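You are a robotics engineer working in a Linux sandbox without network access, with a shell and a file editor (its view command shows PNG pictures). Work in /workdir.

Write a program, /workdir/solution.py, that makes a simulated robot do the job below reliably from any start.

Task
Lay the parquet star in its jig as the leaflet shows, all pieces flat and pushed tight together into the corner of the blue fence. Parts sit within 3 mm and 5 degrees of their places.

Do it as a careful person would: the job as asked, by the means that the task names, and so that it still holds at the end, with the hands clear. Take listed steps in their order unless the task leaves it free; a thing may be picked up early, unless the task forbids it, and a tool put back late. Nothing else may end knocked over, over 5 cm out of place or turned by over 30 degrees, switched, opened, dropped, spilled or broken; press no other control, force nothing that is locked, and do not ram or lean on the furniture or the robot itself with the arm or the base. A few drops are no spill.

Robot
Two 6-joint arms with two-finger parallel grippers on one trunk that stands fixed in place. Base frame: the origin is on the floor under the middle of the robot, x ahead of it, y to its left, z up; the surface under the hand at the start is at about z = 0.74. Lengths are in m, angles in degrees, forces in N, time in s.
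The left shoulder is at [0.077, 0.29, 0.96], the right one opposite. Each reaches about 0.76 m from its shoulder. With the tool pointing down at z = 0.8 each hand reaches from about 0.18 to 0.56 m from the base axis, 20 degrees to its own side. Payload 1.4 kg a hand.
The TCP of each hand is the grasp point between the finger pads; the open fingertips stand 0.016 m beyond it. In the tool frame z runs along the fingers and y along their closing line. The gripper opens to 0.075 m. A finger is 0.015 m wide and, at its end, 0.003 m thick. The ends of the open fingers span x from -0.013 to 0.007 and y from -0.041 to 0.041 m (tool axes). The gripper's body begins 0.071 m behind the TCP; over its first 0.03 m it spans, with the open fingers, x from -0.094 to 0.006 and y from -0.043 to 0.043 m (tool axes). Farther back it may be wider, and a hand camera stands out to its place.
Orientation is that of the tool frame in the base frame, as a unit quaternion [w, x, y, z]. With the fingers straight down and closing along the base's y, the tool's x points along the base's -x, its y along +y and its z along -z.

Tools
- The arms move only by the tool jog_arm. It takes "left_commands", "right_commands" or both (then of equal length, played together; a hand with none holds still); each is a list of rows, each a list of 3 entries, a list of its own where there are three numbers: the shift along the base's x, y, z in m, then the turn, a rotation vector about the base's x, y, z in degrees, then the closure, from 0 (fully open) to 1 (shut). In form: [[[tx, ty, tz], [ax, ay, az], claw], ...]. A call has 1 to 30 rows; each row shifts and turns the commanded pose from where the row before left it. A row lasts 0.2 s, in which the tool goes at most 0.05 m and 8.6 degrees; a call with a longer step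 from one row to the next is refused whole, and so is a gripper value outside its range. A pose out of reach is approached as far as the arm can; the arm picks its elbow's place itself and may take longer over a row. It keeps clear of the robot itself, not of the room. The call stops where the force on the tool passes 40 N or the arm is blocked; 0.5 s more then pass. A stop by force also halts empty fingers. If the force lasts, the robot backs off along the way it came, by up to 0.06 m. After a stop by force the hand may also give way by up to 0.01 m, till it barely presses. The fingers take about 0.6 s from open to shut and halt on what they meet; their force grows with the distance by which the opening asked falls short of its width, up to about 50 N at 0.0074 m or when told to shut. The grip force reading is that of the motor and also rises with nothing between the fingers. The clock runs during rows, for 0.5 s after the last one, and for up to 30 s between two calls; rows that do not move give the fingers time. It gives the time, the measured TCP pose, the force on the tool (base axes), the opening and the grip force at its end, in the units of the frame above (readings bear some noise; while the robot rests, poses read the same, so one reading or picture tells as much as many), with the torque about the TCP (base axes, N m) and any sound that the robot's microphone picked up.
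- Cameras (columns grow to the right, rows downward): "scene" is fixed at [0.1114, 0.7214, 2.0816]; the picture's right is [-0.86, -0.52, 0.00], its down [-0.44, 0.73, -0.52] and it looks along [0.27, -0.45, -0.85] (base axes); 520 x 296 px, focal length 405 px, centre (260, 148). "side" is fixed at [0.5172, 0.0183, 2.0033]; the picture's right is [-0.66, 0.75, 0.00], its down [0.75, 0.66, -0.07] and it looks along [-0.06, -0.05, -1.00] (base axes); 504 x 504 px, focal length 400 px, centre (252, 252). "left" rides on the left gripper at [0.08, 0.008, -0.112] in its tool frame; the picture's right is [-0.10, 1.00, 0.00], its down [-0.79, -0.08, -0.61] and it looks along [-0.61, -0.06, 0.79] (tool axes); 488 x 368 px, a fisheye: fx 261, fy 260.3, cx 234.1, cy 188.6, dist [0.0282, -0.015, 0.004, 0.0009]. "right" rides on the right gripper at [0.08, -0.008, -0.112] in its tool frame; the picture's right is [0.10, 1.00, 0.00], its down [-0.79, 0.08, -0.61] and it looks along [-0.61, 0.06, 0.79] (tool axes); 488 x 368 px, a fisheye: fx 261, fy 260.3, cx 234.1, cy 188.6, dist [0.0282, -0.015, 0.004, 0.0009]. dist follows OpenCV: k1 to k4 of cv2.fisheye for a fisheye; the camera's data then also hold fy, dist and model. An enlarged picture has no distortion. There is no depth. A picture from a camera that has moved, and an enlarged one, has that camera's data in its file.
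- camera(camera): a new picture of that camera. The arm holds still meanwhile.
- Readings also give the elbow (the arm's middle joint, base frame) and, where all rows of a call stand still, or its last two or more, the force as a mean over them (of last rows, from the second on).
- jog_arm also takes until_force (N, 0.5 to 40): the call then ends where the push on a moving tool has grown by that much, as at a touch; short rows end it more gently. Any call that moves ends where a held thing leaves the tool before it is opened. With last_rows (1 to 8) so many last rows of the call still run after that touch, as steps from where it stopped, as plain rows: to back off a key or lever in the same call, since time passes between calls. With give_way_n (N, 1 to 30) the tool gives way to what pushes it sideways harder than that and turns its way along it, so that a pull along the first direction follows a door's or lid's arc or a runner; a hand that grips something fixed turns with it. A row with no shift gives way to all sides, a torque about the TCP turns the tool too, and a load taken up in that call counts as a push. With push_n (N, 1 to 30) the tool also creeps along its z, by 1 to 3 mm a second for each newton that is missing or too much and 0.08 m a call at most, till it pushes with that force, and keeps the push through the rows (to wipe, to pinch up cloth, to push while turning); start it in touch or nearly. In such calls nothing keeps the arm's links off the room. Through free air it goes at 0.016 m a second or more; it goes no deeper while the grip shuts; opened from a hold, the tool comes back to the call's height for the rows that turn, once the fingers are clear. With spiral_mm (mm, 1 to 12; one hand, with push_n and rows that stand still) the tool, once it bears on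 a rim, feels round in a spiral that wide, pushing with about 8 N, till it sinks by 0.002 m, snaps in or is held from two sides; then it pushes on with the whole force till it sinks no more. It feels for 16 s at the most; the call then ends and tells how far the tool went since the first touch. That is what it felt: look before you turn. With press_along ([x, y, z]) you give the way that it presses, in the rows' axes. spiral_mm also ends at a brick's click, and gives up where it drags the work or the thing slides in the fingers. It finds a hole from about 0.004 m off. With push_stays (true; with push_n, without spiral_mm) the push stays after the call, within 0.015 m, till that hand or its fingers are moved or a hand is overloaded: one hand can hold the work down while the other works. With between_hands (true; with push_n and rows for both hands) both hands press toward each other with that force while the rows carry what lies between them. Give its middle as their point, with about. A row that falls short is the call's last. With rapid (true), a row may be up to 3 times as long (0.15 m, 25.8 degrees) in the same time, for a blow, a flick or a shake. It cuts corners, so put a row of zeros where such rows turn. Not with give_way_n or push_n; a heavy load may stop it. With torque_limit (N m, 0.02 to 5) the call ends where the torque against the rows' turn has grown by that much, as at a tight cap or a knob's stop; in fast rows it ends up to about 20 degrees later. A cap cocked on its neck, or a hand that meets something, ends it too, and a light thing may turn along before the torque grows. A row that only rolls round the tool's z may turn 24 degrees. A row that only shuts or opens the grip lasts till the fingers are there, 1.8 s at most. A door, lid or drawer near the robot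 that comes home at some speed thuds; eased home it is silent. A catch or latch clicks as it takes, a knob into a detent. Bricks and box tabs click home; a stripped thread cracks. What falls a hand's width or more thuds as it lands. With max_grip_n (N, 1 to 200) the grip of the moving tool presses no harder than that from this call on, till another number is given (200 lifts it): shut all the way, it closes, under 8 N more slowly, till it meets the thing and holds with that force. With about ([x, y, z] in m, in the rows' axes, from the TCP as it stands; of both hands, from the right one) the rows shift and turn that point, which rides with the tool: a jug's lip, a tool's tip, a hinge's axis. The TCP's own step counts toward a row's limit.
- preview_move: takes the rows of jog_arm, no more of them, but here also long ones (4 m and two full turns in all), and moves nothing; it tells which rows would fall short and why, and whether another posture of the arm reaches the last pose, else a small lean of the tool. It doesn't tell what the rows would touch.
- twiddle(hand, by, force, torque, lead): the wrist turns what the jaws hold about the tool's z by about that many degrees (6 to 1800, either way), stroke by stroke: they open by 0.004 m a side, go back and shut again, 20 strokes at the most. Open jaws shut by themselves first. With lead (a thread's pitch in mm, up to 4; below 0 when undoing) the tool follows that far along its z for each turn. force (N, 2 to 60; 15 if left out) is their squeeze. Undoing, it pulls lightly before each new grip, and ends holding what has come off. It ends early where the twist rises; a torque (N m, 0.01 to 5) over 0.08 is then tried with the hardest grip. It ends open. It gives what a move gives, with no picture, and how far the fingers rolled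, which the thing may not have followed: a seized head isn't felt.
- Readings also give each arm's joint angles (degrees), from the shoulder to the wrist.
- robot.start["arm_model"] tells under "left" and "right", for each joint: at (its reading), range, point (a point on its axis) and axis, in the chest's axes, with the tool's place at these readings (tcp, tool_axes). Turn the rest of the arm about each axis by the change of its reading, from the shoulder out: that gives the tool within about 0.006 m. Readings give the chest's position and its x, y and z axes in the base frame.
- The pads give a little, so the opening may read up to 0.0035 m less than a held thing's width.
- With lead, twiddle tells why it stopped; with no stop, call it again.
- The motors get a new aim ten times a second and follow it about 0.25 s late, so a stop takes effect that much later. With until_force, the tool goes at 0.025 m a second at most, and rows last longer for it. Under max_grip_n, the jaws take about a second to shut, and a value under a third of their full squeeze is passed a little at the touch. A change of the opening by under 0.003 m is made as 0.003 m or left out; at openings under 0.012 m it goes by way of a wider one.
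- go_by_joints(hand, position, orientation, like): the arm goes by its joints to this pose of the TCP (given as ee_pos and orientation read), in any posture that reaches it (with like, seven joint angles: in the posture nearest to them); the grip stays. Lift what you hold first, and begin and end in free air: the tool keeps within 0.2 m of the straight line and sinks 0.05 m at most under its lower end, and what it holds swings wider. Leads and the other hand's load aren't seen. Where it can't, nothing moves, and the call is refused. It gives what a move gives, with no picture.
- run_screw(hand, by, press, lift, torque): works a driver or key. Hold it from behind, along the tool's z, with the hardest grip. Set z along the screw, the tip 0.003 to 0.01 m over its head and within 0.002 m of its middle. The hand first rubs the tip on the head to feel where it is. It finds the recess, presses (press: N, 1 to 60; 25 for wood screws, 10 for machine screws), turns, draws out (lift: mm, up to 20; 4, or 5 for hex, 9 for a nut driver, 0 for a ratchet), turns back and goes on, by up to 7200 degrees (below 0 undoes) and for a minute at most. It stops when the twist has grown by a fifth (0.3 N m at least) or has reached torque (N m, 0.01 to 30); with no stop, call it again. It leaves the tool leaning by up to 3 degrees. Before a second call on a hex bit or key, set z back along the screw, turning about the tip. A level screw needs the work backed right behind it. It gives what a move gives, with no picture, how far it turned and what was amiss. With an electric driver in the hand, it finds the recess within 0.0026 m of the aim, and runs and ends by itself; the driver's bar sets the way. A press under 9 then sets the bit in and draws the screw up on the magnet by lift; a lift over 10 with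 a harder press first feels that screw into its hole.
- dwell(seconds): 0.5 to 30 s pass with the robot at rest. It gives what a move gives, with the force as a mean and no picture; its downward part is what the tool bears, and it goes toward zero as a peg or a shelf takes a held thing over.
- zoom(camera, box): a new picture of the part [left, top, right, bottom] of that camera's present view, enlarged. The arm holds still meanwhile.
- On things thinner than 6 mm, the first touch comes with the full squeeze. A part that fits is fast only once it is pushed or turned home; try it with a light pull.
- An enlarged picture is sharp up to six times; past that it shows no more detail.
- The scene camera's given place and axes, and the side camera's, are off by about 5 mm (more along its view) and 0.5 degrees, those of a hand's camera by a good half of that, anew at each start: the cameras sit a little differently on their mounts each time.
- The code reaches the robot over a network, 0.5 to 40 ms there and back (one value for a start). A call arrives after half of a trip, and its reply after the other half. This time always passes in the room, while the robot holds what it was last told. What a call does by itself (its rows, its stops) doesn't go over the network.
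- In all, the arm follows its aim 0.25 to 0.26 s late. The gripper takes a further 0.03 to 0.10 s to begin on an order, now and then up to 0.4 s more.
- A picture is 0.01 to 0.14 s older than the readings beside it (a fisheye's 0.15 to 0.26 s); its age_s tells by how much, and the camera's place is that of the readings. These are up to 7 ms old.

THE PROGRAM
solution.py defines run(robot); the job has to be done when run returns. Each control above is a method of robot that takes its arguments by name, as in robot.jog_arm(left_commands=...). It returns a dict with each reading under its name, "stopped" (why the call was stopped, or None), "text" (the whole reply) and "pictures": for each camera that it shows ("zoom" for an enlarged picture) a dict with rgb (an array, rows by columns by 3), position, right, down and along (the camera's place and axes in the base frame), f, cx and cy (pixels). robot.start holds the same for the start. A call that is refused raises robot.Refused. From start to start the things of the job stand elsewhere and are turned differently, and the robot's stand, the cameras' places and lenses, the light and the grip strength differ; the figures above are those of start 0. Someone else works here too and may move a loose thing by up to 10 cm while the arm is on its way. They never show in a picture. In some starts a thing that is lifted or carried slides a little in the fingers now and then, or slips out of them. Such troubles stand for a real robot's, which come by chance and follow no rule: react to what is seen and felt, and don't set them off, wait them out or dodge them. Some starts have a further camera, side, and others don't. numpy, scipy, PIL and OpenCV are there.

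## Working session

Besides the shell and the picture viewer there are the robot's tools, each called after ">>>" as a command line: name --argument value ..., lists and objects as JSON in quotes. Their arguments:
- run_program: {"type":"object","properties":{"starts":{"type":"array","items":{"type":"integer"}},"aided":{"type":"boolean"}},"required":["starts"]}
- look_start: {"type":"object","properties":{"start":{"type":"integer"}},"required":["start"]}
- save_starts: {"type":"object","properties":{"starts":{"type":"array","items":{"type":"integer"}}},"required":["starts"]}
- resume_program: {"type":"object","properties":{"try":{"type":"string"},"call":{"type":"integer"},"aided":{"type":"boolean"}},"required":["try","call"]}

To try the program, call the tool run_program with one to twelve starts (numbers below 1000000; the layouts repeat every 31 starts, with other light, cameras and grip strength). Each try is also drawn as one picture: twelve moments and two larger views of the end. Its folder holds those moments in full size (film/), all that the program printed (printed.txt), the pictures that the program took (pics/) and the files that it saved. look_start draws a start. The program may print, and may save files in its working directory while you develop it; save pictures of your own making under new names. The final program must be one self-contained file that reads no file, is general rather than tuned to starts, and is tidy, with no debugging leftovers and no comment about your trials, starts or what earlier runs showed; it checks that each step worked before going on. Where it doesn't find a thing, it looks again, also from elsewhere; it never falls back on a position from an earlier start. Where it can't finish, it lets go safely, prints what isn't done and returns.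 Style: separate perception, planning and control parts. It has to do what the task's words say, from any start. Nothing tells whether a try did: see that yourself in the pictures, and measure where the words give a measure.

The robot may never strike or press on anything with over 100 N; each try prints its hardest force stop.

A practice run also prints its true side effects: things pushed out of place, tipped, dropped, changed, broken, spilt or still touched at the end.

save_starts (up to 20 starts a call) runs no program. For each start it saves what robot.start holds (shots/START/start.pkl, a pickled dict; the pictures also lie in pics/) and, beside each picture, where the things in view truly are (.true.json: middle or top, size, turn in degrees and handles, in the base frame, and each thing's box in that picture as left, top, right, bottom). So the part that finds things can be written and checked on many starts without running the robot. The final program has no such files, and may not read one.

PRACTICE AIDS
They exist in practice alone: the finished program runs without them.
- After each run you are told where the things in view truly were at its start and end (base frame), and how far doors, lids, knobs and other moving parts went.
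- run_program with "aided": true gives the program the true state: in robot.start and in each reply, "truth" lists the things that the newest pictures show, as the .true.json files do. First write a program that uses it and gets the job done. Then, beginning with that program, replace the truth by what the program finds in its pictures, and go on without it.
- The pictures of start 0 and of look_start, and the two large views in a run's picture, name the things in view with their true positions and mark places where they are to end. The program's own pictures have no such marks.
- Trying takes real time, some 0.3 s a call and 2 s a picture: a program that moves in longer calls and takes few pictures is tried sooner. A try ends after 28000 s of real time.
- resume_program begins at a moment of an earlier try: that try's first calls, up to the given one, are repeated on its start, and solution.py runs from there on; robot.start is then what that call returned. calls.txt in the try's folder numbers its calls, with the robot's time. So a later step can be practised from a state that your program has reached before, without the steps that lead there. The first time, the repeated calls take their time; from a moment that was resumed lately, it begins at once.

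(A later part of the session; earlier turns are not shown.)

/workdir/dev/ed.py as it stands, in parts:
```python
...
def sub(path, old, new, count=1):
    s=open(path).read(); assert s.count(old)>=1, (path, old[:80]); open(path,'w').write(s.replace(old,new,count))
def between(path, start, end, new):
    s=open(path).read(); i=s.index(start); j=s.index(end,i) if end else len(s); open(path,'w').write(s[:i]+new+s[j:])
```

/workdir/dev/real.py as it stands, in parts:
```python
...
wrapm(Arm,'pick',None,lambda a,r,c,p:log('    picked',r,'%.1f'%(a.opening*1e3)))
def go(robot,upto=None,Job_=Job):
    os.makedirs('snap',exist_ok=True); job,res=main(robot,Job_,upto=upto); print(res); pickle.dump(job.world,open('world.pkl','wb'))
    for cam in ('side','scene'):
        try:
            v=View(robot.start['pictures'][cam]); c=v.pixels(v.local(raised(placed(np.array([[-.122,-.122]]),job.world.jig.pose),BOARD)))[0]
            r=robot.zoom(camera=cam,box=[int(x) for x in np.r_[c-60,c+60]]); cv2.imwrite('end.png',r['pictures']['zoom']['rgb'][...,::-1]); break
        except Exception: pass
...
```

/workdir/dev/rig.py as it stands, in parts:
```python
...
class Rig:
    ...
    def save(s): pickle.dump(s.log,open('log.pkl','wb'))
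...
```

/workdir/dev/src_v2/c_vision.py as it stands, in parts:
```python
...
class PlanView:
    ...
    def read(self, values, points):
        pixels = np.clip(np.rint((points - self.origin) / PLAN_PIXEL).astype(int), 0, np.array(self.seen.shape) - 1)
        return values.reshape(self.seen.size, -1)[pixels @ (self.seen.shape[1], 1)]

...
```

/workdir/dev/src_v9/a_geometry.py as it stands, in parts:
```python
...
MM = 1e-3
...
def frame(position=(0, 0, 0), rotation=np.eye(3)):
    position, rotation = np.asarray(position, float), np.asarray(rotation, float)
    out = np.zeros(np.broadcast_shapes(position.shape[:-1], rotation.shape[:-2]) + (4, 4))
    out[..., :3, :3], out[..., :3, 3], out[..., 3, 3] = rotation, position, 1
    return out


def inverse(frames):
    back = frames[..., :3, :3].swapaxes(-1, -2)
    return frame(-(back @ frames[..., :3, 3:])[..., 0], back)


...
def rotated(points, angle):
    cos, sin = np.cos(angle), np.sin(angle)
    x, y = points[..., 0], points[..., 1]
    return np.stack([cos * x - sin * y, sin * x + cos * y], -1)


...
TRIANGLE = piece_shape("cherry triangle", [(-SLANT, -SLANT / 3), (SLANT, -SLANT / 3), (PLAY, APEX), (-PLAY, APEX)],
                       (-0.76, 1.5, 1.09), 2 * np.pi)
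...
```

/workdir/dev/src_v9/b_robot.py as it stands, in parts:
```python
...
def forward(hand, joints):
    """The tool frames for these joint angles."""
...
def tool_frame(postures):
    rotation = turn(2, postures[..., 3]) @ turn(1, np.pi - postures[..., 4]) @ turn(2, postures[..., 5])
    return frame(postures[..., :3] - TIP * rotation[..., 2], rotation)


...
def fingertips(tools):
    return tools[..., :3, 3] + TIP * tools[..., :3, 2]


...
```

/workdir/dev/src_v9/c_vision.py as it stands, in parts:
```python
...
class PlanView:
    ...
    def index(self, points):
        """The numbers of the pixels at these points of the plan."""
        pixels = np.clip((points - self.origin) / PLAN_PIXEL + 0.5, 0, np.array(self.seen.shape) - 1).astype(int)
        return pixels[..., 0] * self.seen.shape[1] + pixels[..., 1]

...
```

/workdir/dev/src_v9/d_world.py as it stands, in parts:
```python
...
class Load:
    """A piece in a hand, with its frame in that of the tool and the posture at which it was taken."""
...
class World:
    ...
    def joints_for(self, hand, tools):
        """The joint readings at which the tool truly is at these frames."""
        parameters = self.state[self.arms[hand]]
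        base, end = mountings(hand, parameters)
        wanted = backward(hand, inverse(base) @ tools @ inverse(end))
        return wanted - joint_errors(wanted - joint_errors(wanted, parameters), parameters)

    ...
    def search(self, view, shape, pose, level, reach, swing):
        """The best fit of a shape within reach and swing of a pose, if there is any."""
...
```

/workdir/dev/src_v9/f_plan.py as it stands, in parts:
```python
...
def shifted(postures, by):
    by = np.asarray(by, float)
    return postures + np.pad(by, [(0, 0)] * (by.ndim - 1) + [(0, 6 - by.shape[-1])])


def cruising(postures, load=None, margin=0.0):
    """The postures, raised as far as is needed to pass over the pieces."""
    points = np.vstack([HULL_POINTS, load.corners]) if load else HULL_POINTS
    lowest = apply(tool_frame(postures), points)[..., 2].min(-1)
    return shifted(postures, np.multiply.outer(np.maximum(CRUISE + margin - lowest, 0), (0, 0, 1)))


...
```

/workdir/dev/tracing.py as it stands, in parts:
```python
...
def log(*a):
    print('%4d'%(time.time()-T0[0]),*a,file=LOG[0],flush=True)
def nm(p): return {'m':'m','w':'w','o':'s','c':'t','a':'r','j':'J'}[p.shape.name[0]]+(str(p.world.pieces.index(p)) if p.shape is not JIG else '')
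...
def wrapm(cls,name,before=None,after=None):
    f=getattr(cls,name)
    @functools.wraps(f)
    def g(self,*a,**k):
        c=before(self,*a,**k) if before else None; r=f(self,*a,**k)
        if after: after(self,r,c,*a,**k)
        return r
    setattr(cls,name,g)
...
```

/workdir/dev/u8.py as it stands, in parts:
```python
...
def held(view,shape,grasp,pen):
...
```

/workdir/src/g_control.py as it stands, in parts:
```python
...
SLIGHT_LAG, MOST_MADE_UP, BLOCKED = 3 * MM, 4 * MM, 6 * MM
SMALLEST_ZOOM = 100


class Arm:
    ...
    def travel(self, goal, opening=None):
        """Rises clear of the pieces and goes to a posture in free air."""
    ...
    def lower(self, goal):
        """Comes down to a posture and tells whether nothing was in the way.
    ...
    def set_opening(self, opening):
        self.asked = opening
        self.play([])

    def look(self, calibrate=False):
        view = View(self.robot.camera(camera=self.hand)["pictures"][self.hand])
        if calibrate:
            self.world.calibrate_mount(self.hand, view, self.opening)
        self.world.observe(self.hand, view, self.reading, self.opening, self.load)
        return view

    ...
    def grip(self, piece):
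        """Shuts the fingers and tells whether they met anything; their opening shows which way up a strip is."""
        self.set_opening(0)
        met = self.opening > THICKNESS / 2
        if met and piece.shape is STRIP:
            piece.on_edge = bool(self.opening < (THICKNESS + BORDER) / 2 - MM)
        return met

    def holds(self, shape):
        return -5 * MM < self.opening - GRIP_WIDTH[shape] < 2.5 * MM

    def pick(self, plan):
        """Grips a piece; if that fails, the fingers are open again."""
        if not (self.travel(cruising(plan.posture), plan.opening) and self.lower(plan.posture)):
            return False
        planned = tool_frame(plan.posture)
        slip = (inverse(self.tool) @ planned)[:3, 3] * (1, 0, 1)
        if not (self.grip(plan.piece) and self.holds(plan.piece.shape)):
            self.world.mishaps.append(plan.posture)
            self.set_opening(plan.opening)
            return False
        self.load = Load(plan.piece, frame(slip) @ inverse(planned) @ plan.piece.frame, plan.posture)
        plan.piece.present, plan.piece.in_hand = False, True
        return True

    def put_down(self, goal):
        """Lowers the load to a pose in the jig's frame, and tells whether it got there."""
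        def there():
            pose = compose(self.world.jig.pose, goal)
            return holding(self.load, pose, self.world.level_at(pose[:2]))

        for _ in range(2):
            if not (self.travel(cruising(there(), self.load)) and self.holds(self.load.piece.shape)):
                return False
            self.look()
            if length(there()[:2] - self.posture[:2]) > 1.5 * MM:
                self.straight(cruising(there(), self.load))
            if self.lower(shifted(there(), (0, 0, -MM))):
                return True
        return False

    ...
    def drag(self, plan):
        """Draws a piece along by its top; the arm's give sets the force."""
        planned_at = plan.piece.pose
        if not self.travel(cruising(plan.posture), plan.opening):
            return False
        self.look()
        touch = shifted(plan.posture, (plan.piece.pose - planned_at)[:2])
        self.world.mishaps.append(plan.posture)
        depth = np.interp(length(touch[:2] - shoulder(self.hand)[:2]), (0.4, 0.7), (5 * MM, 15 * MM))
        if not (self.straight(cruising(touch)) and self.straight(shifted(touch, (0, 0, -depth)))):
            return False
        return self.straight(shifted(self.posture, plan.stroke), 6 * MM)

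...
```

```bash
cd /workdir/runs; awk '$1>=255 && $1<=300' 065_start213/log.txt | cut -c1-170; echo ....; awk '$1>=1030 && $1<=1125' 065_start213/log.txt | cut -c1-170; grep -h "shut" 065_start213/log.txt | awk '{printf "%s ",$3}'; grep -A2 "CARRY .* t[0-9]* (" 065_start213/log.txt | grep -E "CARRY|shut" | cut -c1-100
```

```text
 256       pic 45 r tip [ 1.29 -1.97  0.51] seen 9 0.82 J0.79 
 256    pushed (589,-114,88) miss [-0.48  0.86] -0.6 | T1(-0.1,1.1,-0.6)
 256 ===== T2
 261       pic 46 l tip [-3.49  5.22  0.68] seen 4 0.75  
 262 CARRY left t3 (526,289,51) (520,292,746 h51 t12 r0) open 57 -> (-237,-98,-79) STAGE cost 5.6
 263     lower True [ 0.85 -1.13  0.73] sent [0. 0. 0.] F [-1.9 -0.2  1.6]
 263     shut 0.0
 264     picked False 56.4
 266       pic 47 l tip [ 0.54 -0.61 -0.08] seen 2 0.68  LOST t3 0.94
 270       pic 48 l tip [ 1.7  -3.63 -0.44] seen 4 0.80  FOUND t3(683,369,-101) t6 moved 84
 270    carried False off [275.31 464.11] -20.5
 272       pic 49 l tip [0.49 0.01 1.55] seen 4 0.77 J0.47 
 273 CARRY left t6 (573,411,-24) (577,417,747 h-24 t24 r0) open 57 -> (-203,-84,-65) STAGE cost 5.7
 274     lower True [-0.12  0.17  0.44] sent [0. 0. 0.] F [-0.3 -0.9  0.7]
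 275     shut 37.0
 275     picked True 37.0
 279       pic 50 l tip [ 1.77 -1.57 -0.8 ] seen 8 0.78 J0.68 held 0.95 [-0.48 -2.39 -1.16] 1.1
 281     lower True [0.87 1.38 1.04] sent [0. 0. 0.] F [-2.3  1.8  2. ]
 284       pic 51 l tip [-0.7   0.69 -0.27] seen 8 0.68 J0.49 
 284    carried True off [-2.6   2.51] -0.5
 292       pic 52 r tip [1.11 0.35 0.23] seen 10 0.81 J0.63 
 292 CARRY right t6 (426,-72,-67) (432,-70,758 h113 t12 r0) open 57 -> (-136,-56,-180) final cost 1.2
 294     lower True [ 0.87 -0.04  0.01] sent [-2.02  1.56 -2.63] F [0.  0.  1.2]
 294     shut 37.3
 294     picked True 37.3
 299       pic 53 r tip [-3.23  1.76  0.43] seen 7 0.79  held 0.94 [-1.92  0.02  1.9 ] -0.1
....
1033       pic 148 l tip [-0.27  2.28  2.17] seen 2 0.72  
1034 PUSH left t3 (690,359,-101) (707,406,750 h38 t42 r0) open 36 by [-25. -80.] gain 77.7 expect (663,316,-137)
1036     lower True [ 0.2  -1.95  1.14] sent [0. 0. 0.] F [-0.7 -0.5  1.2]
1037     stroke lag [ 1.89 -0.16 -2.8 ] F [ 6.8 -0.1 -1.1]
1040       pic 149 l tip [ 0.07 -0.16  0.69] seen 2 0.82  t3 moved 13
1040    pushed (657,305,-134) miss [ -6.05 -11.1 ] 3.3 | D7(0.1,-0.1,1.8) S4(0.8,-1.2,1.9) T3(0.5,-1.0,0.9)
1040 CARRY left t3 (657,305,-134) (663,302,748 h46 t35 r0) open 48 -> (-140,70,-138) STAGE cost 8.4
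1042     lower True [ 0.51 -0.37 -1.7 ] sent [0.29 3.24 0.21] F [ 4.1 -0.6  0.8]
1043     shut 0.0
1043     picked False 48.6
1046       pic 150 l tip [ -2.43 -12.49  -5.2 ] seen 2 0.66  t3 moved 39 r4 moved 22
1048       pic 151 l tip [2.17 4.17 2.86] seen 2 0.68  t3 moved 8
1049       stray t3 1 (699,318,z9 n1.00) 1.83 flat
1049    carried False off [188.96 253.95] 10.4
1049 fetch ['t3']
1050 PUSH left t3 (698,318,-130) (745,308,750 h1 t48 r-11) open 0 by [-61.   8.] gain 54.0 expect (647,328,-138)
1053     lower True [-0.54 -2.3  -0.5 ] sent [0. 0. 0.] F [-6.6  0.1  1.3]
1055     stroke lag [ 8.29 -3.12  2.86] F [ 7.1  0.4 -1.8]
1058       pic 152 l tip [0.48 2.92 1.95] seen 2 0.76  t3 moved 5
1058    pushed (652,328,-134) miss [ 4.49 -0.37] 4.0 | D7(0.1,-0.1,1.8) S4(0.8,-1.2,1.9) T3(0.5,-1.0,0.9)
1058 CARRY left t3 (652,328,-134) (658,325,748 h46 t35 r0) open 57 -> (-208,69,-158) STAGE cost 7.3
1060     lower True [-0.04 -1.53 -0.62] sent [0. 0. 0.] F [-4.4  0.8  1.3]
1060     shut 0.0
1061     picked False 57.2
1064       pic 153 l tip [-0.07  1.44 -0.76] seen 1 0.75  t3 moved 61
1066       pic 154 l tip [ 1.23 -0.08  2.48] seen 1 0.89  
1066    carried False off [243.73 313.52] 58.5
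1066 fetch ['t3']
1068 PUSH left t3 (688,377,-102) (738,387,750 h7 t52 r33) open 0 by [-76. -35.] gain 115.9 expect (621,356,-132)
1070     lower True [ 0.72 -1.47 -0.51] sent [0. 0. 0.] F [-6.  -0.3  1.5]
1071     stroke lag [ 6.28 -0.53  2.29] F [ 3.9  1.4 -0.8]
1076       pic 155 l tip [-1.7  -0.42 -0.03] seen 2 0.83  t3 moved 19 r4 moved 10
1076    pushed (621,342,-104) miss [ -0.04 -13.36] 28.2 | D7(0.1,-0.1,1.8) S4(0.8,-1.2,1.9) T3(0.5,-1.0,0.9)
1076 CARRY left t3 (621,342,-104) (628,345,749 h76 t45 r0) open 57 -> (-243,-100,135) STAGE cost 8.5
1080     lower True [ 0.77 -1.04 -1.03] sent [0. 0. 0.] F [ 1.7 -0.8  1.3]
1080     shut 0.0
1080     picked False 57.2
1085       pic 156 l tip [ 0.19  0.31 -0.86] seen 0 0.00  LOST t3 0.89
1088       pic 157 l tip [ 0.97  0.16 -0.4 ] seen 2 0.82  FOUND t3(645,416,-88)
1088    carried False off [233.13 519.53] 140.1
1088 fetch ['t3']
1090 PUSH left t3 (645,416,-88) (669,442,749 h-7 t37 r0) open 0 by [-62. -57.] gain 98.4 expect (609,365,-44)
1092     lower True [-0.4   0.88 -0.93] sent [0. 0. 0.] F [2.8 0.5 0.7]
1094     stroke lag [ 1.49  0.92 -3.82] F [ 4.2  1.8 -1.4]
1098       pic 158 l tip [0.33 0.96 1.05] seen 2 0.87  t3 moved 16
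1098    pushed (597,361,-64) miss [-12.02  -4.4 ] -19.7 | D7(0.1,-0.1,1.8) S4(0.8,-1.2,1.9) T3(0.5,-1.0,0.9)
1099 CARRY left t3 (597,361,-64) (604,363,747 h-64 t24 r0) open 57 -> (-225,-124,-90) final cost 2.9
1101     lower True [0.31 1.71 0.03] sent [0. 0. 0.] F [-0.9 -1.1  1.6]
1102     shut 37.3
1102     picked True 37.3
1107       pic 159 l tip [-1.95 -0.25 -1.62] seen 15 0.89  held 0.82 [-2.53 -0.55  3.86] 1.4
1109     lower True [ 1.53  1.46 -1.26] sent [0. 0. 0.] F [ 0.1 -1.   0.5]
1113       pic 160 l tip [ 0.12 -0.59  0.24] seen 17 0.92  t3 moved 8
1113    carried True off [-2.6   8.93] 0.9
26.5 26.5 27.0 26.7 53.7 37.3 0.0 37.0 37.3 37.5 37.5 37.5 37.5 53.7 53.5 37.3 37.5 37.5 37.5 53.7 37.3 0.0 0.0 0.0 37.3 53.7 27.0 26.7 26.7  236 CARRY right t11 (491,-457,180) (488,-463,744 h-0 t0 r0) open 57 -> (-65,-140,90) final cost 3.0
 238     shut 37.3
 262 CARRY left t3 (526,289,51) (520,292,746 h51 t12 r0) open 57 -> (-237,-98,-79) STAGE cost 5.6
 263     shut 0.0
 273 CARRY left t6 (573,411,-24) (577,417,747 h-24 t24 r0) open 57 -> (-203,-84,-65) STAGE cost 5.7
 275     shut 37.0
 292 CARRY right t6 (426,-72,-67) (432,-70,758 h113 t12 r0) open 57 -> (-136,-56,-180) final cost 1.
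 294     shut 37.3
 965 CARRY right t14 (536,-619,-86) (542,-623,749 h-86 t45 r0) open 57 -> (-121,-239,0) final cost 4
 968     shut 37.3
1040 CARRY left t3 (657,305,-134) (663,302,748 h46 t35 r0) open 48 -> (-140,70,-138) STAGE cost 8.4
1043     shut 0.0
1058 CARRY left t3 (652,328,-134) (658,325,748 h46 t35 r0) open 57 -> (-208,69,-158) STAGE cost 7.3
1060     shut 0.0
1076 CARRY left t3 (621,342,-104) (628,345,749 h76 t45 r0) open 57 -> (-243,-100,135) STAGE cost 8.5
1080     shut 0.0
1099 CARRY left t3 (597,361,-64) (604,363,747 h-64 t24 r0) open 57 -> (-225,-124,-90) final cost 2.9
1102     shut 37.3
```

```bash
cd /workdir/dev; cat > st3.py <<'E'
import glob,re,sys,numpy as np
np.set_printoptions(suppress=True,precision=1,linewidth=200)
P=[]
for f in sorted(sum([glob.glob('/workdir/runs/%s*/log.txt'%k) for k in sys.argv[1:]],[])):
    L=open(f).read().split('\n')
    for i,l in enumerate(L):
        m=re.search(r'CARRY (\w+) (\w)\d+ \S+ \((.*?) h(\S+) t(\S+)',l)
        if m:
            ls=L[i+1:i+6]
            hd=[re.search(r'held (\S+) \[(.*?)\] (\S+)',x) for x in ls]; hd=[x for x in hd if x]
            if hd and any('picked True' in x for x in ls):
                x,y,z=map(float,hd[0][2].split()); t=np.radians(float(m[5])); p=np.array(m[3].split(','),float); s=1 if m[1]=='left' else -1
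                d=p[:2]-(60,300*s); rel=(float(m[4])-np.degrees(np.arctan2(d[1],d[0]))+180)%360-180
                P.append(('mwstr'.index(m[2]),float(m[5]),-x*np.cos(t)+z*np.sin(t),-x*np.sin(t)-z*np.cos(t),y,float(hd[0][1]),rel*s,np.hypot(*d),s,int(f.split('start')[1].split('/')[0]),p[2]>753))
P=np.array(P,float); P=P[P[:,5]>.7]; np.save('/tmp/held.npy',P)
def show(n,s): 
    if s.sum()>2: print('%-14s'%n,'%4d'%s.sum(),'along',np.percentile(P[s,2],[5,25,50,75,95]),'up',np.percentile(P[s,3],[5,50,95]))
for k in range(5): show('mwstr'[k],P[:,0]==k)
ns=P[:,0]<4
for t in (-15,0,12,24,35,45): show('tilt %d'%t,ns&(P[:,1]==t))
for t in (-15,0,12,24,35,45): show('tri tilt %d'%t,(P[:,0]==3)&(P[:,1]==t))
for a in range(-135,135,30): show('rel %d'%a,ns&(P[:,6]>=a)&(P[:,6]<a+30))
for a in range(150,750,100): show('r %d'%a,ns&(P[:,7]>=a)&(P[:,7]<a+100))
for s in (1,-1): show('hand %d'%s,ns&(P[:,8]==s))
for st in np.unique(P[:,9])[-14:]:
  for s in (1,-1): show('start %d %d'%(st,s),ns&(P[:,9]==st)&(P[:,8]==s))
E
python st3.py 05 06
```

```text
m               164 along [-2.8 -1.1 -0.1  0.7  2. ] up [-2.4  0.   2.5]
w               171 along [-0.4  0.8  1.7  2.7  4.2] up [-3.3 -1.   0.8]
s               164 along [-2.8 -0.7  0.3  0.9  2.2] up [-2.4 -0.4  2.3]
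t               190 along [-2.5 -0.4  1.   2.2  4.5] up [-2.5  0.2  2.8]
r               183 along [-3.1 -1.1 -0.1  0.5  2. ] up [-1.8  0.2  2.9]
tilt -15         21 along [-1.2  0.1  0.5  0.9  3.1] up [-5.4 -0.2  2.3]
tilt 0           59 along [-1.1  0.2  1.2  2.2  3.3] up [-3.1 -1.   1.7]
tilt 12         263 along [-1.9 -0.2  0.8  1.8  3.6] up [-2.7 -0.6  1.4]
tilt 24         186 along [-2.4 -0.7  0.4  1.4  3.1] up [-2.5 -0.3  2.1]
tilt 35         105 along [-3.3 -0.8  0.7  1.9  4.8] up [-3.   0.   2.4]
tilt 45          55 along [-3.2 -1.3  0.   1.1  3.4] up [-1.3  1.   3.5]
tri tilt -15      5 along [-1.7 -1.2 -0.7  0.9  2.9] up [0.7 1.2 3. ]
tri tilt 0       15 along [-2.3 -0.7  0.8  1.8  4.3] up [-3.6 -0.7  2.4]
tri tilt 12      62 along [-0.7  0.7  1.6  2.4  5. ] up [-2.6 -0.5  2.5]
tri tilt 24      33 along [-2.6 -0.4  0.7  2.2  3.8] up [-1.8  0.   1.5]
tri tilt 35      42 along [-3.5 -0.5  0.7  1.7  5.1] up [-3.   0.7  2.6]
tri tilt 45      33 along [-2.  -0.8  0.3  2.   3.5] up [-1.3  0.9  3.1]
rel -135          3 along [-1.3 -1.  -0.7  1.3  3. ] up [0.8 1.5 1.7]
rel -105         65 along [-3.2 -1.8 -0.4  0.6  2.8] up [-2.5 -0.6  1.6]
rel -75         120 along [-2.2 -0.5  0.7  1.8  3.6] up [-3.4 -0.5  1.8]
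rel -45         107 along [-2.2 -0.2  0.8  2.2  4.5] up [-3.  -0.5  2.7]
rel -15         152 along [-2.9 -0.3  0.6  1.7  3.5] up [-2.3 -0.2  2.5]
rel 15           71 along [-1.2  0.2  1.   2.1  3.2] up [-2.1  0.3  2.7]
rel 45          112 along [-1.8 -0.6  0.6  1.5  2.7] up [-3.  -0.3  2.2]
rel 75           57 along [-1.8  0.1  0.8  2.   4.4] up [-2.5 -0.8  0.6]
r 150            55 along [-0.7  0.2  0.8  2.1  3.2] up [-4.3 -1.   1. ]
r 250           166 along [-1.9  0.1  1.1  2.4  4.2] up [-2.8 -0.8  1.5]
r 350           238 along [-2.5 -0.4  0.6  1.5  3.2] up [-2.5 -0.3  2.1]
r 450           127 along [-2.6 -0.5  0.4  1.3  2.6] up [-2.5 -0.3  2.7]
r 550            78 along [-3.  -1.   0.6  1.8  4.9] up [-2.1  0.8  2.6]
r 650            25 along [-2.9 -0.9 -0.3  0.5  2.9] up [-1.2  1.2  3.2]
hand 1          321 along [-1.9  0.   1.   2.3  4.3] up [-2.8 -0.7  1.8]
hand -1         368 along [-2.8 -0.7  0.3  1.3  2.9] up [-2.6 -0.1  2.5]
start 199 1       8 along [-1.1 -0.7 -0.2  0.8  2.7] up [-1.6 -0.1  0.5]
start 199 -1      8 along [-5.5 -2.9 -1.3  1.2  2.1] up [0.6 2.4 3.1]
start 200 1       9 along [0.1 0.3 1.1 1.7 2.2] up [-1.3 -0.3  2. ]
start 200 -1      7 along [-0.6 -0.2  0.7  2.   2.2] up [-2.5 -0.3  0.7]
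start 201 1       8 along [-0.7 -0.4  0.1  0.3  0.7] up [-0.7  1.1  2.8]
start 201 -1      8 along [-1.9 -0.6  0.1  1.6  3.3] up [-5.   0.2  2.5]
start 203 1      11 along [-0.9  0.6  2.1  2.4  3.3] up [-1.8  0.   2.3]
start 203 -1      6 along [-0.2  0.2  0.9  1.5  1.7] up [-1.6  1.   1.4]
start 205 1      10 along [-1.7 -0.2  0.3  1.1  2.7] up [-2.  -0.8  1.1]
start 205 -1      6 along [-2.9 -2.7 -2.3 -1.2 -0.4] up [-2.7 -0.1  0.9]
start 206 1       9 along [-2.2 -0.5  0.1  0.4  2.2] up [-1.3 -0.3  0.7]
start 206 -1      8 along [0.1 0.6 1.1 1.6 2.7] up [0.1 1.  2.8]
start 208 1       6 along [0.8 1.3 2.4 3.2 3.5] up [-1.6 -0.4  0.1]
start 208 -1     10 along [-0.6 -0.3 -0.1  0.2  0.9] up [-2.  -0.2  2.1]
start 209 1      14 along [-2.9 -0.6  0.2  0.8  1.9] up [-3.  -0.9  3.2]
start 209 -1     16 along [-3.4 -1.2 -0.3  0.6  1.1] up [-1.8 -0.3  2.5]
start 210 1       9 along [-0.8  0.5  1.   1.7  3.3] up [-1.6 -0.9  1.1]
start 210 -1      7 along [-0.9 -0.7 -0.1  0.4  2.3] up [-0.4  0.5  2.2]
start 211 1       6 along [0.5 1.2 1.4 4.5 7.5] up [-5.8 -2.  -1.3]
start 211 -1     10 along [-1.2 -0.3  0.3  0.8  1.6] up [-4.3  0.5  1.4]
start 213 1       9 along [-1.3 -0.   2.2  4.4  6.8] up [-3.  -0.9  1.1]
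start 213 -1     24 along [-1.3  0.   0.7  2.1  3. ] up [-2.8 -0.8  1.7]
start 221 1      10 along [0.5 0.8 1.7 2.1 3.3] up [-2.7 -1.   0.4]
start 221 -1      7 along [-1.8 -1.1  0.2  0.3  1.8] up [-1.3  0.3  1.6]
start 226 1       7 along [-1.2  1.6  2.1  2.8  3.9] up [-3.9 -0.7 -0. ]
start 226 -1     11 along [-1.7 -0.1  0.2  1.2  3.2] up [-4.9 -0.7  1. ]
start 252 1      10 along [0.3 0.6 1.7 2.3 3.1] up [-1.9 -1.2  0. ]
start 252 -1      7 along [-2.4 -1.8  0.4  1.1  1.3] up [-1.3  0.2  1. ]
```

```bash
cd /workdir; sed -n 1,200p src/d_world.py
```

```text
from c_vision import *

# ======================================================================================
# Perception: the estimate of where the arms and the things truly are
# ======================================================================================

# Per arm: joint offsets and gains, sag under load, the tool's length, camera mount, shoulder
# mount, passing joint errors, and the noise of one picture's pose.
OFFSETS, GAINS, SAG, STRETCH, MOUNT, BASE, PASSING, JITTER = (
    slice(a, b) for a, b in itertools.pairwise((0, 6, 12, 15, 16, 22, 28, 34, 40)))
ARM_SPREAD = np.r_[[2 * DEG] * 6, [0.01] * 6, 0.02, 0.02, 0.06, 5 * MM, [3 * MM] * 3, [0.3 * DEG] * 3,
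                   [8 * MM] * 3, [0.3 * DEG] * 3, [0.15 * DEG] * 3, [0.3 * DEG] * 3, [0.5 * MM] * 3, [0.1 * DEG] * 3]
USUAL_JOINTS = np.array([0, 20, 90, 60, 90, 0]) * DEG
UNSURE = np.array([10 * MM, 10 * MM, 10 * DEG])
# The pieces are sought all over the table, the fence's corner in the part that lies before the robot.
TABLE_AREA = np.array([(0.12, -0.76), (0.92, 0.76)])
JIG_AREA_MIDDLE, JIG_AREA_REACH = np.array([0.61, 0.1, 0]), 0.22
CLEAR_SCORE, SURE_SCORE, FAINT_SCORE, FAIR_SCORE = 0.8, 0.62, 0.5, 0.45
LEAST_ELEVATION = 24 * DEG


def joint_errors(joints, parameters):
    """By how much the joints truly stand beyond their readings."""
    _, lift, elbow, bend, _, _ = np.moveaxis(joints, -1, 0)
    levers = np.sin(np.stack([lift, lift + elbow - ELBOW_STRAIGHT, lift + elbow + bend], -1)) * (0.85, 0.5, 0.16)
    errors = parameters[..., OFFSETS] + parameters[..., PASSING] + parameters[..., GAINS] * (joints - USUAL_JOINTS)
    errors[..., 1:4] += parameters[..., SAG] * np.cumsum(levers[..., ::-1], -1)[..., ::-1]
    return errors


def mountings(hand, parameters):
    """The errors of an arm's frames at its two ends."""
    return (frame(shoulder(hand)) @ nudge(parameters[..., BASE]) @ frame(-shoulder(hand)),
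            frame(parameters[..., STRETCH] * (0, 0, 1)))


def true_tool(hand, joints, parameters):
    base, end = mountings(hand, parameters)
    return base @ forward(hand, joints + joint_errors(joints, parameters)) @ end


def propped(end):
    """A strip's frame, in that of a flat one, when its tip at this end (0 or 1) lies on the fence."""
    corners = STRIP.outline[[end, 1 - end, 2 + end]]
    along_it, across_it, height = np.linalg.solve(np.c_[corners, np.ones(3)], [FENCE_HEIGHT, 0, 0])
    return frame((0, 0, height), turn(1, -along_it) @ turn(0, across_it))


def camera_on_hand(view, mount, opening):
    """The error of a hand camera's mount and its covariance, from the fingers' outline."""
    lines = [along((line + (0, opening / 2, 0)) * (1, side, 1), 2 * MM) for line in FINGER_OUTLINE for side in (1, -1)]
    points, tangents, legs = map(np.concatenate, zip(*lines))
    edges = Edges(points, tangents, np.where(legs < 3 * MM, 3.0, 0.4), np.zeros(len(legs), int))

    def model(state):
        return inverse(mount @ nudge(state))[..., None, :, :]

    shifts = [np.r_[x, y, 0, 0, 0, 0] * MM for x in range(-8, 9) for y in range(-8, 9)]
    start = max(shifts, key=lambda shift: edges.support(view, model(shift)) @ edges.weights)
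    return fit_edges(view, edges, model, np.zeros(6), np.diag(ARM_SPREAD[MOUNT] ** 2), (4, 3, 2), start)


class Thing:
    """The jig or a piece. Its pose is part of the world's state.

    Pictures hardly show whether a strip stands on its edge, so `on_edge` tells if that is known otherwise.
    """

    def __init__(self, world, shape):
        self.world, self.shape = world, shape
        self.index = len(world.state) + np.arange(3)
        self.level = TABLE
        self.present = True
        self.in_hand = False
        self.score = 0.0
        self.sightings = 0
        self.misses = 0.0
        self.searches = 0
        self.seen_at = -1
        self.on_edge = False if shape is STRIP else None
        self.propped = False
        self.seen_to = []

    def sighted(self, score):
        self.score, self.seen_at, self.misses, self.searches = score, self.world.pictures, 0.0, 0
        self.sightings += 1

    @property
    def pose(self):
        return self.world.state[self.index]

    @property
    def frame(self):
        return lying(self.pose, self.level)

    @property
    def outline(self):
        return placed(self.shape.outline, self.pose)

    @property
    def top(self):
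        return raised(self.outline, self.level + THICKNESS)


@dataclass
class Load:
    """A piece in a hand, with its frame in that of the tool and the posture at which it was taken."""
    piece: Thing
    grasp: np.ndarray
    origin: np.ndarray
    score: float = 0.0

    @property
    def corners(self):
        return apply(self.grasp, self.piece.shape.corners)


class Leaflet:
    """The leaflet behind the jig, which the hands must not touch. It shows as a bright plate."""

    def __init__(self):
        self.places = np.array(list(itertools.product(np.arange(70, 141, 7) * MM, np.arange(-200, 1, 7) * MM,
                                                      np.arange(-12, 13, 2.4) * DEG)))
        self.evidence = -1e-3 * length(self.places - self.places.mean(0))
        lower_rim = np.array([(-1, 0.4), (-1, 0), (1, 0), (1, 0.4)]) * (LEAFLET_WIDTH / 2, LEAFLET_HEIGHT)
        rim, tangents, _ = along(lower_rim, 0.022)
        inward = tangents[:, ::-1] * (-5 * MM, 5 * MM)
        across, up = np.vstack([rim + inward, rim - inward]).T
        self.probes = np.c_[up * np.cos(LEAFLET_SLOPE), across, 5 * MM + up * np.sin(LEAFLET_SLOPE)]

    def watch(self, view, jig):
        local = apply(inverse(view.camera) @ lying(compose(jig.pose, self.places), TABLE), self.probes)
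        seen = view.shows(local.reshape(-1, 3)).reshape(len(local), 2, -1).all(1)
        inner, outer = view.sample(view.pixels(local))[..., 0].reshape(len(local), 2, -1).swapaxes(0, 1)
        self.evidence += (np.tanh((inner - np.maximum(outer, -0.1)) / 0.25) * seen).sum(1)

    def outline(self, jig):
        pose = compose(jig.pose, self.places[self.evidence.argmax()])
        return placed(box(-10 * MM, 0.2, -LEAFLET_WIDTH / 2 - 4 * MM, LEAFLET_WIDTH / 2 + 4 * MM), pose)

    def planes(self, jig):
        outline = self.outline(jig)
        face = np.r_[normals(outline)[3] * np.sin(LEAFLET_SLOPE), np.cos(LEAFLET_SLOPE)]
        slope = np.r_[face, -face @ raised(outline[0], TABLE + 5 * MM)]
        return np.vstack([prism_planes(outline, 0, TABLE + LEAFLET_HEIGHT), slope])


class World:
    """One Kalman filter over both arms' errors and the poses of all things found so far."""

    def __init__(self, start):
        self.state = np.zeros(2 * len(ARM_SPREAD))
        self.covariance = np.diag(np.tile(ARM_SPREAD, 2) ** 2)
        self.arms = dict(zip(HANDS, np.arange(len(self.state)).reshape(2, -1)))
        self.mounts, self.last_joints, self.white, self.spots = {}, {}, {}, []
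        self.jig, self.leaflet, self.pieces, self.pictures = None, Leaflet(), [], 0
        self.rng, self.surprised, self.mishaps = np.random.default_rng(0), False, []
        for hand in HANDS:
            tool = read_tool(start, hand)
            self.mounts[hand] = inverse(tool) @ View(start["pictures"][hand]).reported
            self.last_joints[hand] = backward(hand, tool)

    # ---- the arms

    def tool(self, hand, reading):
        """Where the tool truly is when it reads as this frame."""
        return true_tool(hand, backward(hand, reading), self.state[self.arms[hand]])

    def joints_for(self, hand, tools):
        """The joint readings at which the tool truly is at these frames."""
        parameters = self.state[self.arms[hand]]
        base, end = mountings(hand, parameters)
        wanted = backward(hand, inverse(base) @ tools @ inverse(end))
        return wanted - joint_errors(wanted - joint_errors(wanted, parameters), parameters)

    def camera(self, hand, joints, parameters):
        return (true_tool(hand, joints, parameters) @ self.mounts[hand]
                @ nudge(parameters[..., MOUNT] + parameters[..., JITTER]))

    def calibrate_mount(self, hand, view, opening):
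        self.restart(self.arms[hand][MOUNT], *camera_on_hand(view, self.mounts[hand], opening))

    def restart(self, index, mean, covariance):
        self.state[index] = mean
        self.covariance[index], self.covariance[:, index] = 0, 0
        self.covariance[np.ix_(index, index)] = covariance

    def arm_moved(self, hand, joints):
        """Lets the passing errors of the last picture fade with the way that the arm has gone."""
        index = self.arms[hand][PASSING]
        kept = 0.9 * np.exp(-np.linalg.norm(joints - self.last_joints[hand]) / 0.6)
        self.state[index] *= kept
        self.covariance[index] *= kept
        self.covariance[:, index] *= kept
        self.covariance[index, index] += (1 - kept**2) * ARM_SPREAD[PASSING] ** 2
        self.restart(self.arms[hand][JITTER], 0, np.diag(ARM_SPREAD[JITTER] ** 2))
        self.last_joints[hand] = joints

    # ---- the things
```

```bash
cd /workdir; sed -n 232,470p src/d_world.py
```

```text
        gone = not (piece.present or piece.in_hand)
        return gone and piece.sightings > 1 and self.count(piece.shape) < PIECES_PER_SHAPE

    def can_lie(self, shape, pose):
        """Whether the jig leaves room for a piece to lie flat at a pose."""
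        parts = [BOARD_OUTLINE] if self.level_at(pose[:2]) == TABLE else FENCES
        return least_gap(placed(shape.outline, pose), [placed(part, self.jig.pose) for part in parts]) > -8 * MM

    def rests_level(self, piece):
        return self.level_at(piece.pose[:2]) == piece.level and self.can_lie(piece.shape, piece.pose)

    def add(self, shape):
        thing = Thing(self, shape)
        self.state, self.covariance = np.pad(self.state, (0, 3)), np.pad(self.covariance, (0, 3))
        if shape is JIG:
            self.jig = thing
        else:
            self.pieces.append(thing)
        return thing

    def put(self, thing, pose, spread=UNSURE):
        """Notes that a thing now lies about here."""
        self.restart(thing.index, pose, np.diag(spread**2))
        thing.level = TABLE if thing is self.jig else self.level_at(pose[:2])
        thing.present, thing.in_hand = True, False

    def loosen(self, thing, spread):
        self.covariance[thing.index, thing.index] += spread**2

    def find_held(self, view, shape, grasp):
        """Where in the tool's frame a view shows the piece that was gripped at `grasp`, and how well.

        A top that is seen edge-on, or a strip that has swung, would borrow the support of other edges,
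        so these count less.
        """
        def model(state):
            return (inverse(view.mount) @ nudge(state) @ grasp)[..., None, :, :]

        def merit(states):
            frames = model(states)[:, 0]
            eye_heights = inverse(frames)[:, 2, 3] - shape.height
            swings = abs(states[:, 4]) * (shape is STRIP)
            return edges.rate(view, frames) * np.clip(0.4 + eye_heights / (30 * MM), 0, 1) - swings / (35 * DEG)

        edges = Edges.visible(view, [shape], model(np.zeros(6)))
        if len(edges.points) < 10:
            return grasp, 0.0
        spread = np.array([5 * MM, 0.7 * MM, 5 * MM, 1 * DEG, 6 * DEG, 1 * DEG])
        steps = np.arange(-2, 2.1, 0.4)
        rows = np.array([[(x, 0, z, 0, swing, 0) for z in steps for swing in (-1, 0, 1)] for x in steps])
        starts = [spread * row[np.argmax(merit(spread * row) - 0.03 * length(row))] for row in rows]
        fits = np.array([fit_edges(view, edges, model, np.zeros(6), np.diag(spread**2), (5, 4, 3), start)[0]
                         for start in starts])
        merits = merit(fits)
        best = np.argmax(merits - 0.06 * length(fits / spread))
        return nudge(fits[best]) @ grasp, merits[best]

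    def solids(self, view, but=None):
        return [thing.shape.planes @ inverse(thing.frame) @ view.camera for thing in self.things if thing is not but]

    def appraise(self, view, thing):
        return appraise(view, thing.shape, inverse(view.camera) @ thing.frame, self.solids(view, but=thing))

    def seems_propped(self, view, strip):
        """Whether a view shows a strip better with a tip on top of the fence than lying flat."""
        def score(tilt):
            edges = Edges.visible(view, [STRIP], [back @ strip.frame @ tilt], solids)
            if len(edges.points) < 12:
                return 0.0
            start = poses[edges.rate(view, back @ lying(poses, BOARD) @ tilt).argmax()]
            pose = refine_pose(view, STRIP, start, BOARD, solids, tilt)
            return appraise(view, STRIP, back @ lying(pose, BOARD) @ tilt, solids)[1]

        back, solids = inverse(view.camera), self.solids(view, but=strip)
        poses = compose(strip.pose, list(itertools.product(
            np.arange(-8, 9, 2) * MM, np.arange(-4.5, 4.6, 1.5) * MM, np.arange(-2.4, 2.5, 0.4) * DEG)))
        flat = score(np.eye(4))
        return flat < 0.85 and max(score(propped(0)), score(propped(1))) > flat + 0.07

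    # ---- taking in a picture

    def observe(self, hand, view, reading, opening, load=None):
        """Updates the arm's errors, its load and the things in view from one picture of its camera."""
        joints = backward(hand, reading)
        self.arm_moved(hand, joints)
        self.pictures += 1
        parameters = self.state[self.arms[hand]]
        view.camera = self.camera(hand, joints, parameters)
        view.mount = self.mounts[hand] @ nudge(parameters[MOUNT])
        view.blockers = gripper_planes(opening) @ view.mount
        if load:
            grasp, load.score = self.find_held(view, load.piece.shape, load.grasp)
            load.grasp = grasp if load.score > FAIR_SCORE else load.grasp
            planes = (load.piece.shape.planes - (0, 0, 0, 3 * MM)) @ inverse(load.grasp) @ view.mount
            view.blockers = np.concatenate([view.blockers, planes])
        self.balance_colours(hand, view)
        if self.jig is None and not self.discover_jig(hand, view):
            return
        self.judge(hand, view, self.register(hand, view, joints))
        self.drop_doubles()
        if not load:
            self.discover_pieces(hand, view)

    def register(self, hand, view, joints):
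        """Fits the estimate to a view and gives the share in view and the score of each thing.

        Where the camera's place is vague or the fit poor, it is tried from several guesses.
        """
        mean, covariance, fleeting = self.state, self.covariance, self.arms[hand][np.r_[PASSING, JITTER]]
        things = self.nearby(view)
        vague = min((self.doubt(hand, thing)[:2].max() for thing in things), default=0) > 9 * MM
        fits = []
        for attempt in range(20 if vague else 5):
            self.covariance = covariance.copy()
            self.covariance[fleeting, fleeting] *= 25 if attempt and not vague else 1
            if attempt:
                self.state = self.rng.multivariate_normal(mean, self.covariance, method="eigh")
            if attempt > 9:
                self.state = max(fits, key=lambda fit: fit[0])[1] + 0.4 * (self.state - mean)
            view.camera = self.camera(hand, joints, self.state[self.arms[hand]])
            matches, self.state = self.match(hand, view, things), mean
            self.align(hand, view, joints, matches, (9, 7, 5, 4, 3, 2) if vague else (5, 4, 3, 2))
            verdicts = {thing: self.appraise(view, thing) for thing in things}
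            weights = [share * (3 if thing is self.jig else 1) + 1e-6 for thing, (share, _) in verdicts.items()]
            quality = np.average([score for _, score in verdicts.values()], weights=weights) if things else 1
            fits.append((quality + 0.03 * (attempt == 0), self.state, self.covariance, view.camera, verdicts))
            if quality > SURE_SCORE and not vague:
                break
        self.surprised = max(fits, key=lambda fit: fit[0]) is not fits[0]
        quality, self.state, self.covariance, view.camera, verdicts = max(fits, key=lambda fit: fit[0])
        if quality > FAIR_SCORE:
            return verdicts
        self.state, self.covariance, view.camera = mean, covariance, self.camera(hand, joints, mean[self.arms[hand]])
        return {thing: self.appraise(view, thing) for thing in things}

    def balance_colours(self, hand, view):
        """Shifts a view's colours so that the bare table is zero."""
        grid = np.stack(np.meshgrid(np.arange(0.27, 0.72, 0.008), np.arange(-0.6, 0.6, 0.008)), -1).reshape(-1, 2)
        for thing in self.things:
            grid = grid[outside(grid, placed(BOARD_OUTLINE, thing.pose) if thing is self.jig else thing.outline) > 0.02]
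        local = view.local(raised(grid, TABLE))
        local = local[view.shows(local) & (length(local) < 0.55)]
        if len(local) > 250 or hand not in self.white:
            colours = view.sample(view.pixels(local))
            greyest = colours[colours[:, 1:].sum(1) <= np.percentile(colours[:, 1:].sum(1), 60)]
            white = np.median(greyest, 0)
            self.white[hand] = 0.5 * (white + self.white.get(hand, white))
        view.colours = view.colours - self.white[hand]

    def search(self, view, shape, pose, level, reach, swing):
        """The best fit of a shape within reach and swing of a pose, if there is any."""
        margin = reach + shape.radius + 8 * MM
        plan = PlanView(view, pose[:2] - margin, pose[:2] + margin, level + shape.height)
        step = min(4 * DEG, 4 * MM / shape.radius)
        yaws = pose[2] + step * np.arange(-round(swing / step), round(swing / step) + 1)
        allowed = length(plan.grid - pose[:2]) < reach
        if reach > 40 * MM:
            allowed[::2] = allowed[:, ::2] = False
        fits = plan.best_poses(shape, allowed, yaws, lambda poses: 0.2 * (length(poses[:, :2] - pose[:2]) / reach) ** 2)
        return next(fits, None)

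    def discover_jig(self, hand, view):
        pose = self.search(view, JIG, JIG_AREA_MIDDLE, TABLE, JIG_AREA_REACH, 8 * DEG)
        if pose is None:
            return False
        refined = lying(refine_pose(view, JIG, pose, TABLE, []), TABLE)
        if appraise(view, JIG, inverse(view.camera) @ refined, [])[1] < 0.3:
            return False
        self.put_by(hand, self.add(JIG), pose, 2 * UNSURE)
        return True

    def apparent_shift(self, hand, thing):
        """How a thing seems to shift for a hand's camera with each of that arm's errors."""
        index = self.arms[hand]
        varied = self.state[index] + 1e-6 * np.eye(len(index) + 1, len(index))
        cameras = self.camera(hand, self.last_joints[hand], varied)
        seen = flat_pose(cameras[-1] @ inverse(cameras) @ thing.frame)
        return wrap(seen[:-1] - seen[-1]).T / 1e-6

    def doubt(self, hand, thing):
        """The spread of a thing's pose as a hand's camera will see it."""
        index, slope = np.r_[self.arms[hand], thing.index], np.c_[self.apparent_shift(hand, thing), np.eye(3)]
        return np.sqrt(np.diag(slope @ self.covariance[np.ix_(index, index)] @ slope.T))

    def put_by(self, hand, thing, pose, spread):
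        """Notes where a hand has seen or left a thing; the pose shares that arm's errors."""
        self.put(thing, pose, spread)
        slope = -self.apparent_shift(hand, thing)
        shared = slope @ self.covariance[self.arms[hand]]
        own = np.diag(spread**2) + shared[:, self.arms[hand]] @ slope.T
        self.covariance[thing.index], self.covariance[:, thing.index] = shared, shared.T
        self.covariance[np.ix_(thing.index, thing.index)] = own

    def nearby(self, view):
        """The things that are near enough to a view's camera, and in its picture, to be measured."""
        cores = {thing: view.local(apply(thing.frame, raised(thing.shape.core, thing.shape.height)))
                 for thing in self.things}
        return [thing for thing, core in cores.items() if length(core).min() < 0.48 and view.shows(core).mean() > 0.25]

    def match(self, hand, view, things):
        """For each of these things, the pose near the expected one at which it shows."""
        matches = {}
        for thing in things:
            spread = self.doubt(hand, thing)
            pose = self.search(view, thing.shape, thing.pose, thing.level, min(4 * MM + 3 * spread[:2].max(), 0.08),
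                               min(2 * DEG + 2.5 * spread[2], 30 * DEG))
            if pose is not None:
                matches[thing] = pose
        return matches

    def align(self, hand, view, joints, matches, reaches):
        """The Kalman update, from the edges of the matched things."""
        if not matches:
            return
        arm, things = self.arms[hand], list(matches)
        index = np.concatenate([arm] + [thing.index for thing in things])
        levels, shapes = [thing.level for thing in things], [thing.shape for thing in things]

        def model(state):
            poses = state[..., len(arm):].reshape(state.shape[:-1] + (-1, 3))
            return inverse(self.camera(hand, joints, state[..., :len(arm)]))[..., None, :, :] @ lying(poses, levels)

        mean, covariance = self.state[index], self.covariance[np.ix_(index, index)]
        guide = inverse(view.camera) @ lying(list(matches.values()), levels)
        edges = Edges.visible(view, shapes, guide)
        rough, _ = fit_edges(view, edges, model, mean, covariance, (60, 30, 12), guide=guide)
        edges = Edges.visible(view, shapes, model(rough))
        state, narrowed = fit_edges(view, edges, model, mean, covariance, reaches, rough)
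        gain = np.linalg.solve(covariance, self.covariance[index]).T
        self.state = self.state + gain @ (state - mean)
        self.covariance = self.covariance - gain @ (covariance - narrowed) @ gain.T
        self.covariance = (self.covariance + self.covariance.T) / 2
        view.camera = self.camera(hand, joints, self.state[arm])

    def judge(self, hand, view, verdicts):
        """Notes which things the view bears out, follows those that have shifted, drops those gone."""
        for thing, (share, score) in verdicts.items():
            ends_unsure = thing.shape is STRIP and thing.level == TABLE
            if thing is not self.jig and share > 0.5 and (ends_unsure or score < max(SURE_SCORE, thing.score - 0.15)):
```

```bash
cd /workdir/dev; python - <<'E'
from ed import *
between(G,'    def pick(self, plan):','    def put_down(self, goal):','''    def take_aim(self, plan, height=0.0):
        """Looks from above where a plan begins, and gives its posture for where the piece then seems to lie."""
        planned_at = plan.piece.pose
        if not self.travel(shifted(cruising(plan.posture), (0, 0, height)), plan.opening):
            return None
        self.look()
        return shifted(plan.posture, (plan.piece.pose - planned_at)[:2])

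    def pick(self, plan):
        """Grips a piece; if that fails, the fingers are open again.

        A triangle shoots away unless its apex meets the narrow pad, so the hand takes aim at it first.
        """
        at = plan.posture
        if plan.piece.shape is TRIANGLE:
            at = self.take_aim(plan, AIMING_HEIGHT * max(np.sin(at[4]), 0))
        if at is None or not (self.travel(cruising(at), plan.opening) and self.lower(at)):
            return False
        planned = tool_frame(at)
        slip = (inverse(self.tool) @ planned)[:3, 3] * (1, 0, 1)
        if not (self.grip(plan.piece) and self.holds(plan.piece.shape)):
            self.world.mishaps.append(at)
            self.set_opening(plan.opening)
            return False
        self.load = Load(plan.piece, frame(slip) @ inverse(planned) @ plan.piece.frame, at)
        plan.piece.present, plan.piece.in_hand = False, True
        return True

''')
sub(G,'''        planned_at = plan.piece.pose
        if not self.travel(cruising(plan.posture), plan.opening):
            return False
        self.look()
        touch = shifted(plan.posture, (plan.piece.pose - planned_at)[:2])
        self.world.mishaps''','''        touch = self.take_aim(plan)
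        if touch is None:
            return False
        self.world.mishaps''')
sub(G,'''SMALLEST_ZOOM = 100
''','''SMALLEST_ZOOM = 100
AIMING_HEIGHT = 60 * MM
''')
sub('real.py',"def go(robot","wrapm(Arm,'take_aim',lambda a,p,h=0:a.world.joints_for(a.hand,tool_frame(p.posture)),lambda a,r,c,p,h=0:r is not None and log('    aimed',nm(p.piece),p.piece.seen_at==a.world.pictures,'%.2f'%p.piece.score,(lambda d:np.r_[rotated(d[:2],-r[3]),d[2]]*1e3)(fingertips(forward(a.hand,a.world.joints_for(a.hand,tool_frame(r))))-fingertips(forward(a.hand,c)))))\ndef go(robot")
sub('st3.py',"ls=L[i+1:i+6]","ls=L[i+1:i+6+2*(m[2]=='t')]")
sub('st3.py',"L=open(f).read().split('\\n')","L=open(f).read().split('\\n')")
E
sed -n 470,520p ../src/d_world.py; grep -n "^def rotated" -A4 ../src/a_geometry.py; grep -n "def wrapm" -A12 tracing.py
```

```text
            if thing is not self.jig and share > 0.5 and (ends_unsure or score < max(SURE_SCORE, thing.score - 0.15)):
                score = self.follow(hand, view, thing, score)
            if thing is not self.jig and not self.rests_level(thing):
                thing.present = False
            elif share > 0.3 and score > FAIR_SCORE:
                thing.sighted(score)
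            elif share > 0.6 and thing is not self.jig:
                sight = view.camera[:3, 3] - thing.frame[:3, 3]
                plain_view = length(sight) < 0.36 and sight[2] > 0.72 * length(sight)
                doubtful = thing.sightings < 2
                thing.misses += (1 if plain_view else 0.4 * doubtful) * (1 if score < 0.3 or doubtful else 0.5)
                thing.present = thing.misses < 1

    def drop_doubles(self):
        """Where two pieces seem to lie in one place, there is only the one that was known first or shows better."""
        for older, newer in itertools.combinations(self.pieces, 2):
            close = older.present and newer.present and length(older.pose[:2] - newer.pose[:2]) < 0.1
            if close and gap(older.outline, newer.outline) < -18 * MM:
                if older.shape is newer.shape and older.seen_at >= newer.seen_at:
                    newer.present = False
                elif older.seen_at == newer.seen_at == self.pictures:
                    min(older, newer, key=lambda piece: piece.score).present = False

    def follow(self, hand, view, piece, score):
        """Moves a piece to a pose close by that fits the view clearly better; gives its score."""
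        pose = self.search(view, piece.shape, piece.pose, piece.level, 16 * MM, 20 * DEG)
        if pose is not None:
            solids = self.solids(view, but=piece)
            fit = fit_piece if piece.level == TABLE or piece.sightings < 5 else refine_pose
            pose = fit(view, piece.shape, pose, piece.level, solids)
            share, better = appraise(view, piece.shape, inverse(view.camera) @ lying(pose, piece.level), solids)
            if share > 0.4 and better > max(score + 0.08, FAINT_SCORE):
                self.put_by(hand, piece, pose, UNSURE / 4)
                return better
        return score

    def discover_faint(self, hand, view):
        """Searches a view again for what is lacking, on less evidence; but not for strips, as shade would pass."""
        lacking = [shape for shape in PIECE_SHAPES if shape is not STRIP and self.count(shape) < PIECES_PER_SHAPE]
        if self.jig and lacking:
            self.discover_pieces(hand, view, lacking, FAINT_SCORE)

    def discover_pieces(self, hand, view, shapes=PIECE_SHAPES, least_score=SURE_SCORE):
        """Searches the part of the view that no known thing explains for pieces."""
        eye, board = view.camera[:2, 3], placed(BOARD_OUTLINE, self.jig.pose)
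        low, high = np.maximum(eye - 0.36, TABLE_AREA[0]), np.minimum(eye + 0.36, TABLE_AREA[1])
        for level in (TABLE, BOARD):
            if level == BOARD:
                low, high = np.maximum(low, board.min(0) - 0.04), np.minimum(high, board.max(0) + 0.04)
            if (high - low).min() < 0.06:
                continue
116:def rotated(points, angle):
117-    cos, sin = np.cos(angle), np.sin(angle)
118-    x, y = points[..., 0], points[..., 1]
119-    return np.stack([cos * x - sin * y, sin * x + cos * y], -1)
120-
25:def wrapm(cls,name,before=None,after=None):
26-    f=getattr(cls,name)
27-    @functools.wraps(f)
28-    def g(self,*a,**k):
29-        c=before(self,*a,**k) if before else None; r=f(self,*a,**k)
30-        if after: after(self,r,c,*a,**k)
31-        return r
32-    setattr(cls,name,g)
33-def count(k): COUNT[k]=COUNT.get(k,0)+1
34-wrapm(Job,'complete',lambda j,s:log('=====',NAMES[len(s)-1]))
35-wrapm(Job,'carry',lambda j,p:(count('carry'),log('CARRY',p.hand,nm(p.piece),ps(p.piece.pose),pp(p.posture),'open %.0f'%(p.opening*1e3),'->',ps(p.goal),'final' if p.final else 'STAGE','cost %.1f'%p.cost)),
36-      lambda j,r,c,p:log('   carried',r,'off',((relative(j.world.jig.pose,p.piece.pose)-p.goal)[:2]*1e3),'%.1f'%(wrap(relative(j.world.jig.pose,p.piece.pose)[2]-p.goal[2],p.piece.shape.period)/DEG)))
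37-wrapm(Job,'push',lambda j,p:(count('push'),log('DRAG' if p.drag else 'PUSH',p.hand,nm(p.piece),ps(p.piece.pose),pp(p.posture),'open %.0f'%(p.opening*1e3),'by',(p.stroke*1e3).round(),'gain %.1f'%p.gain,'expect',ps(p.outcome[p.piece]))),
```

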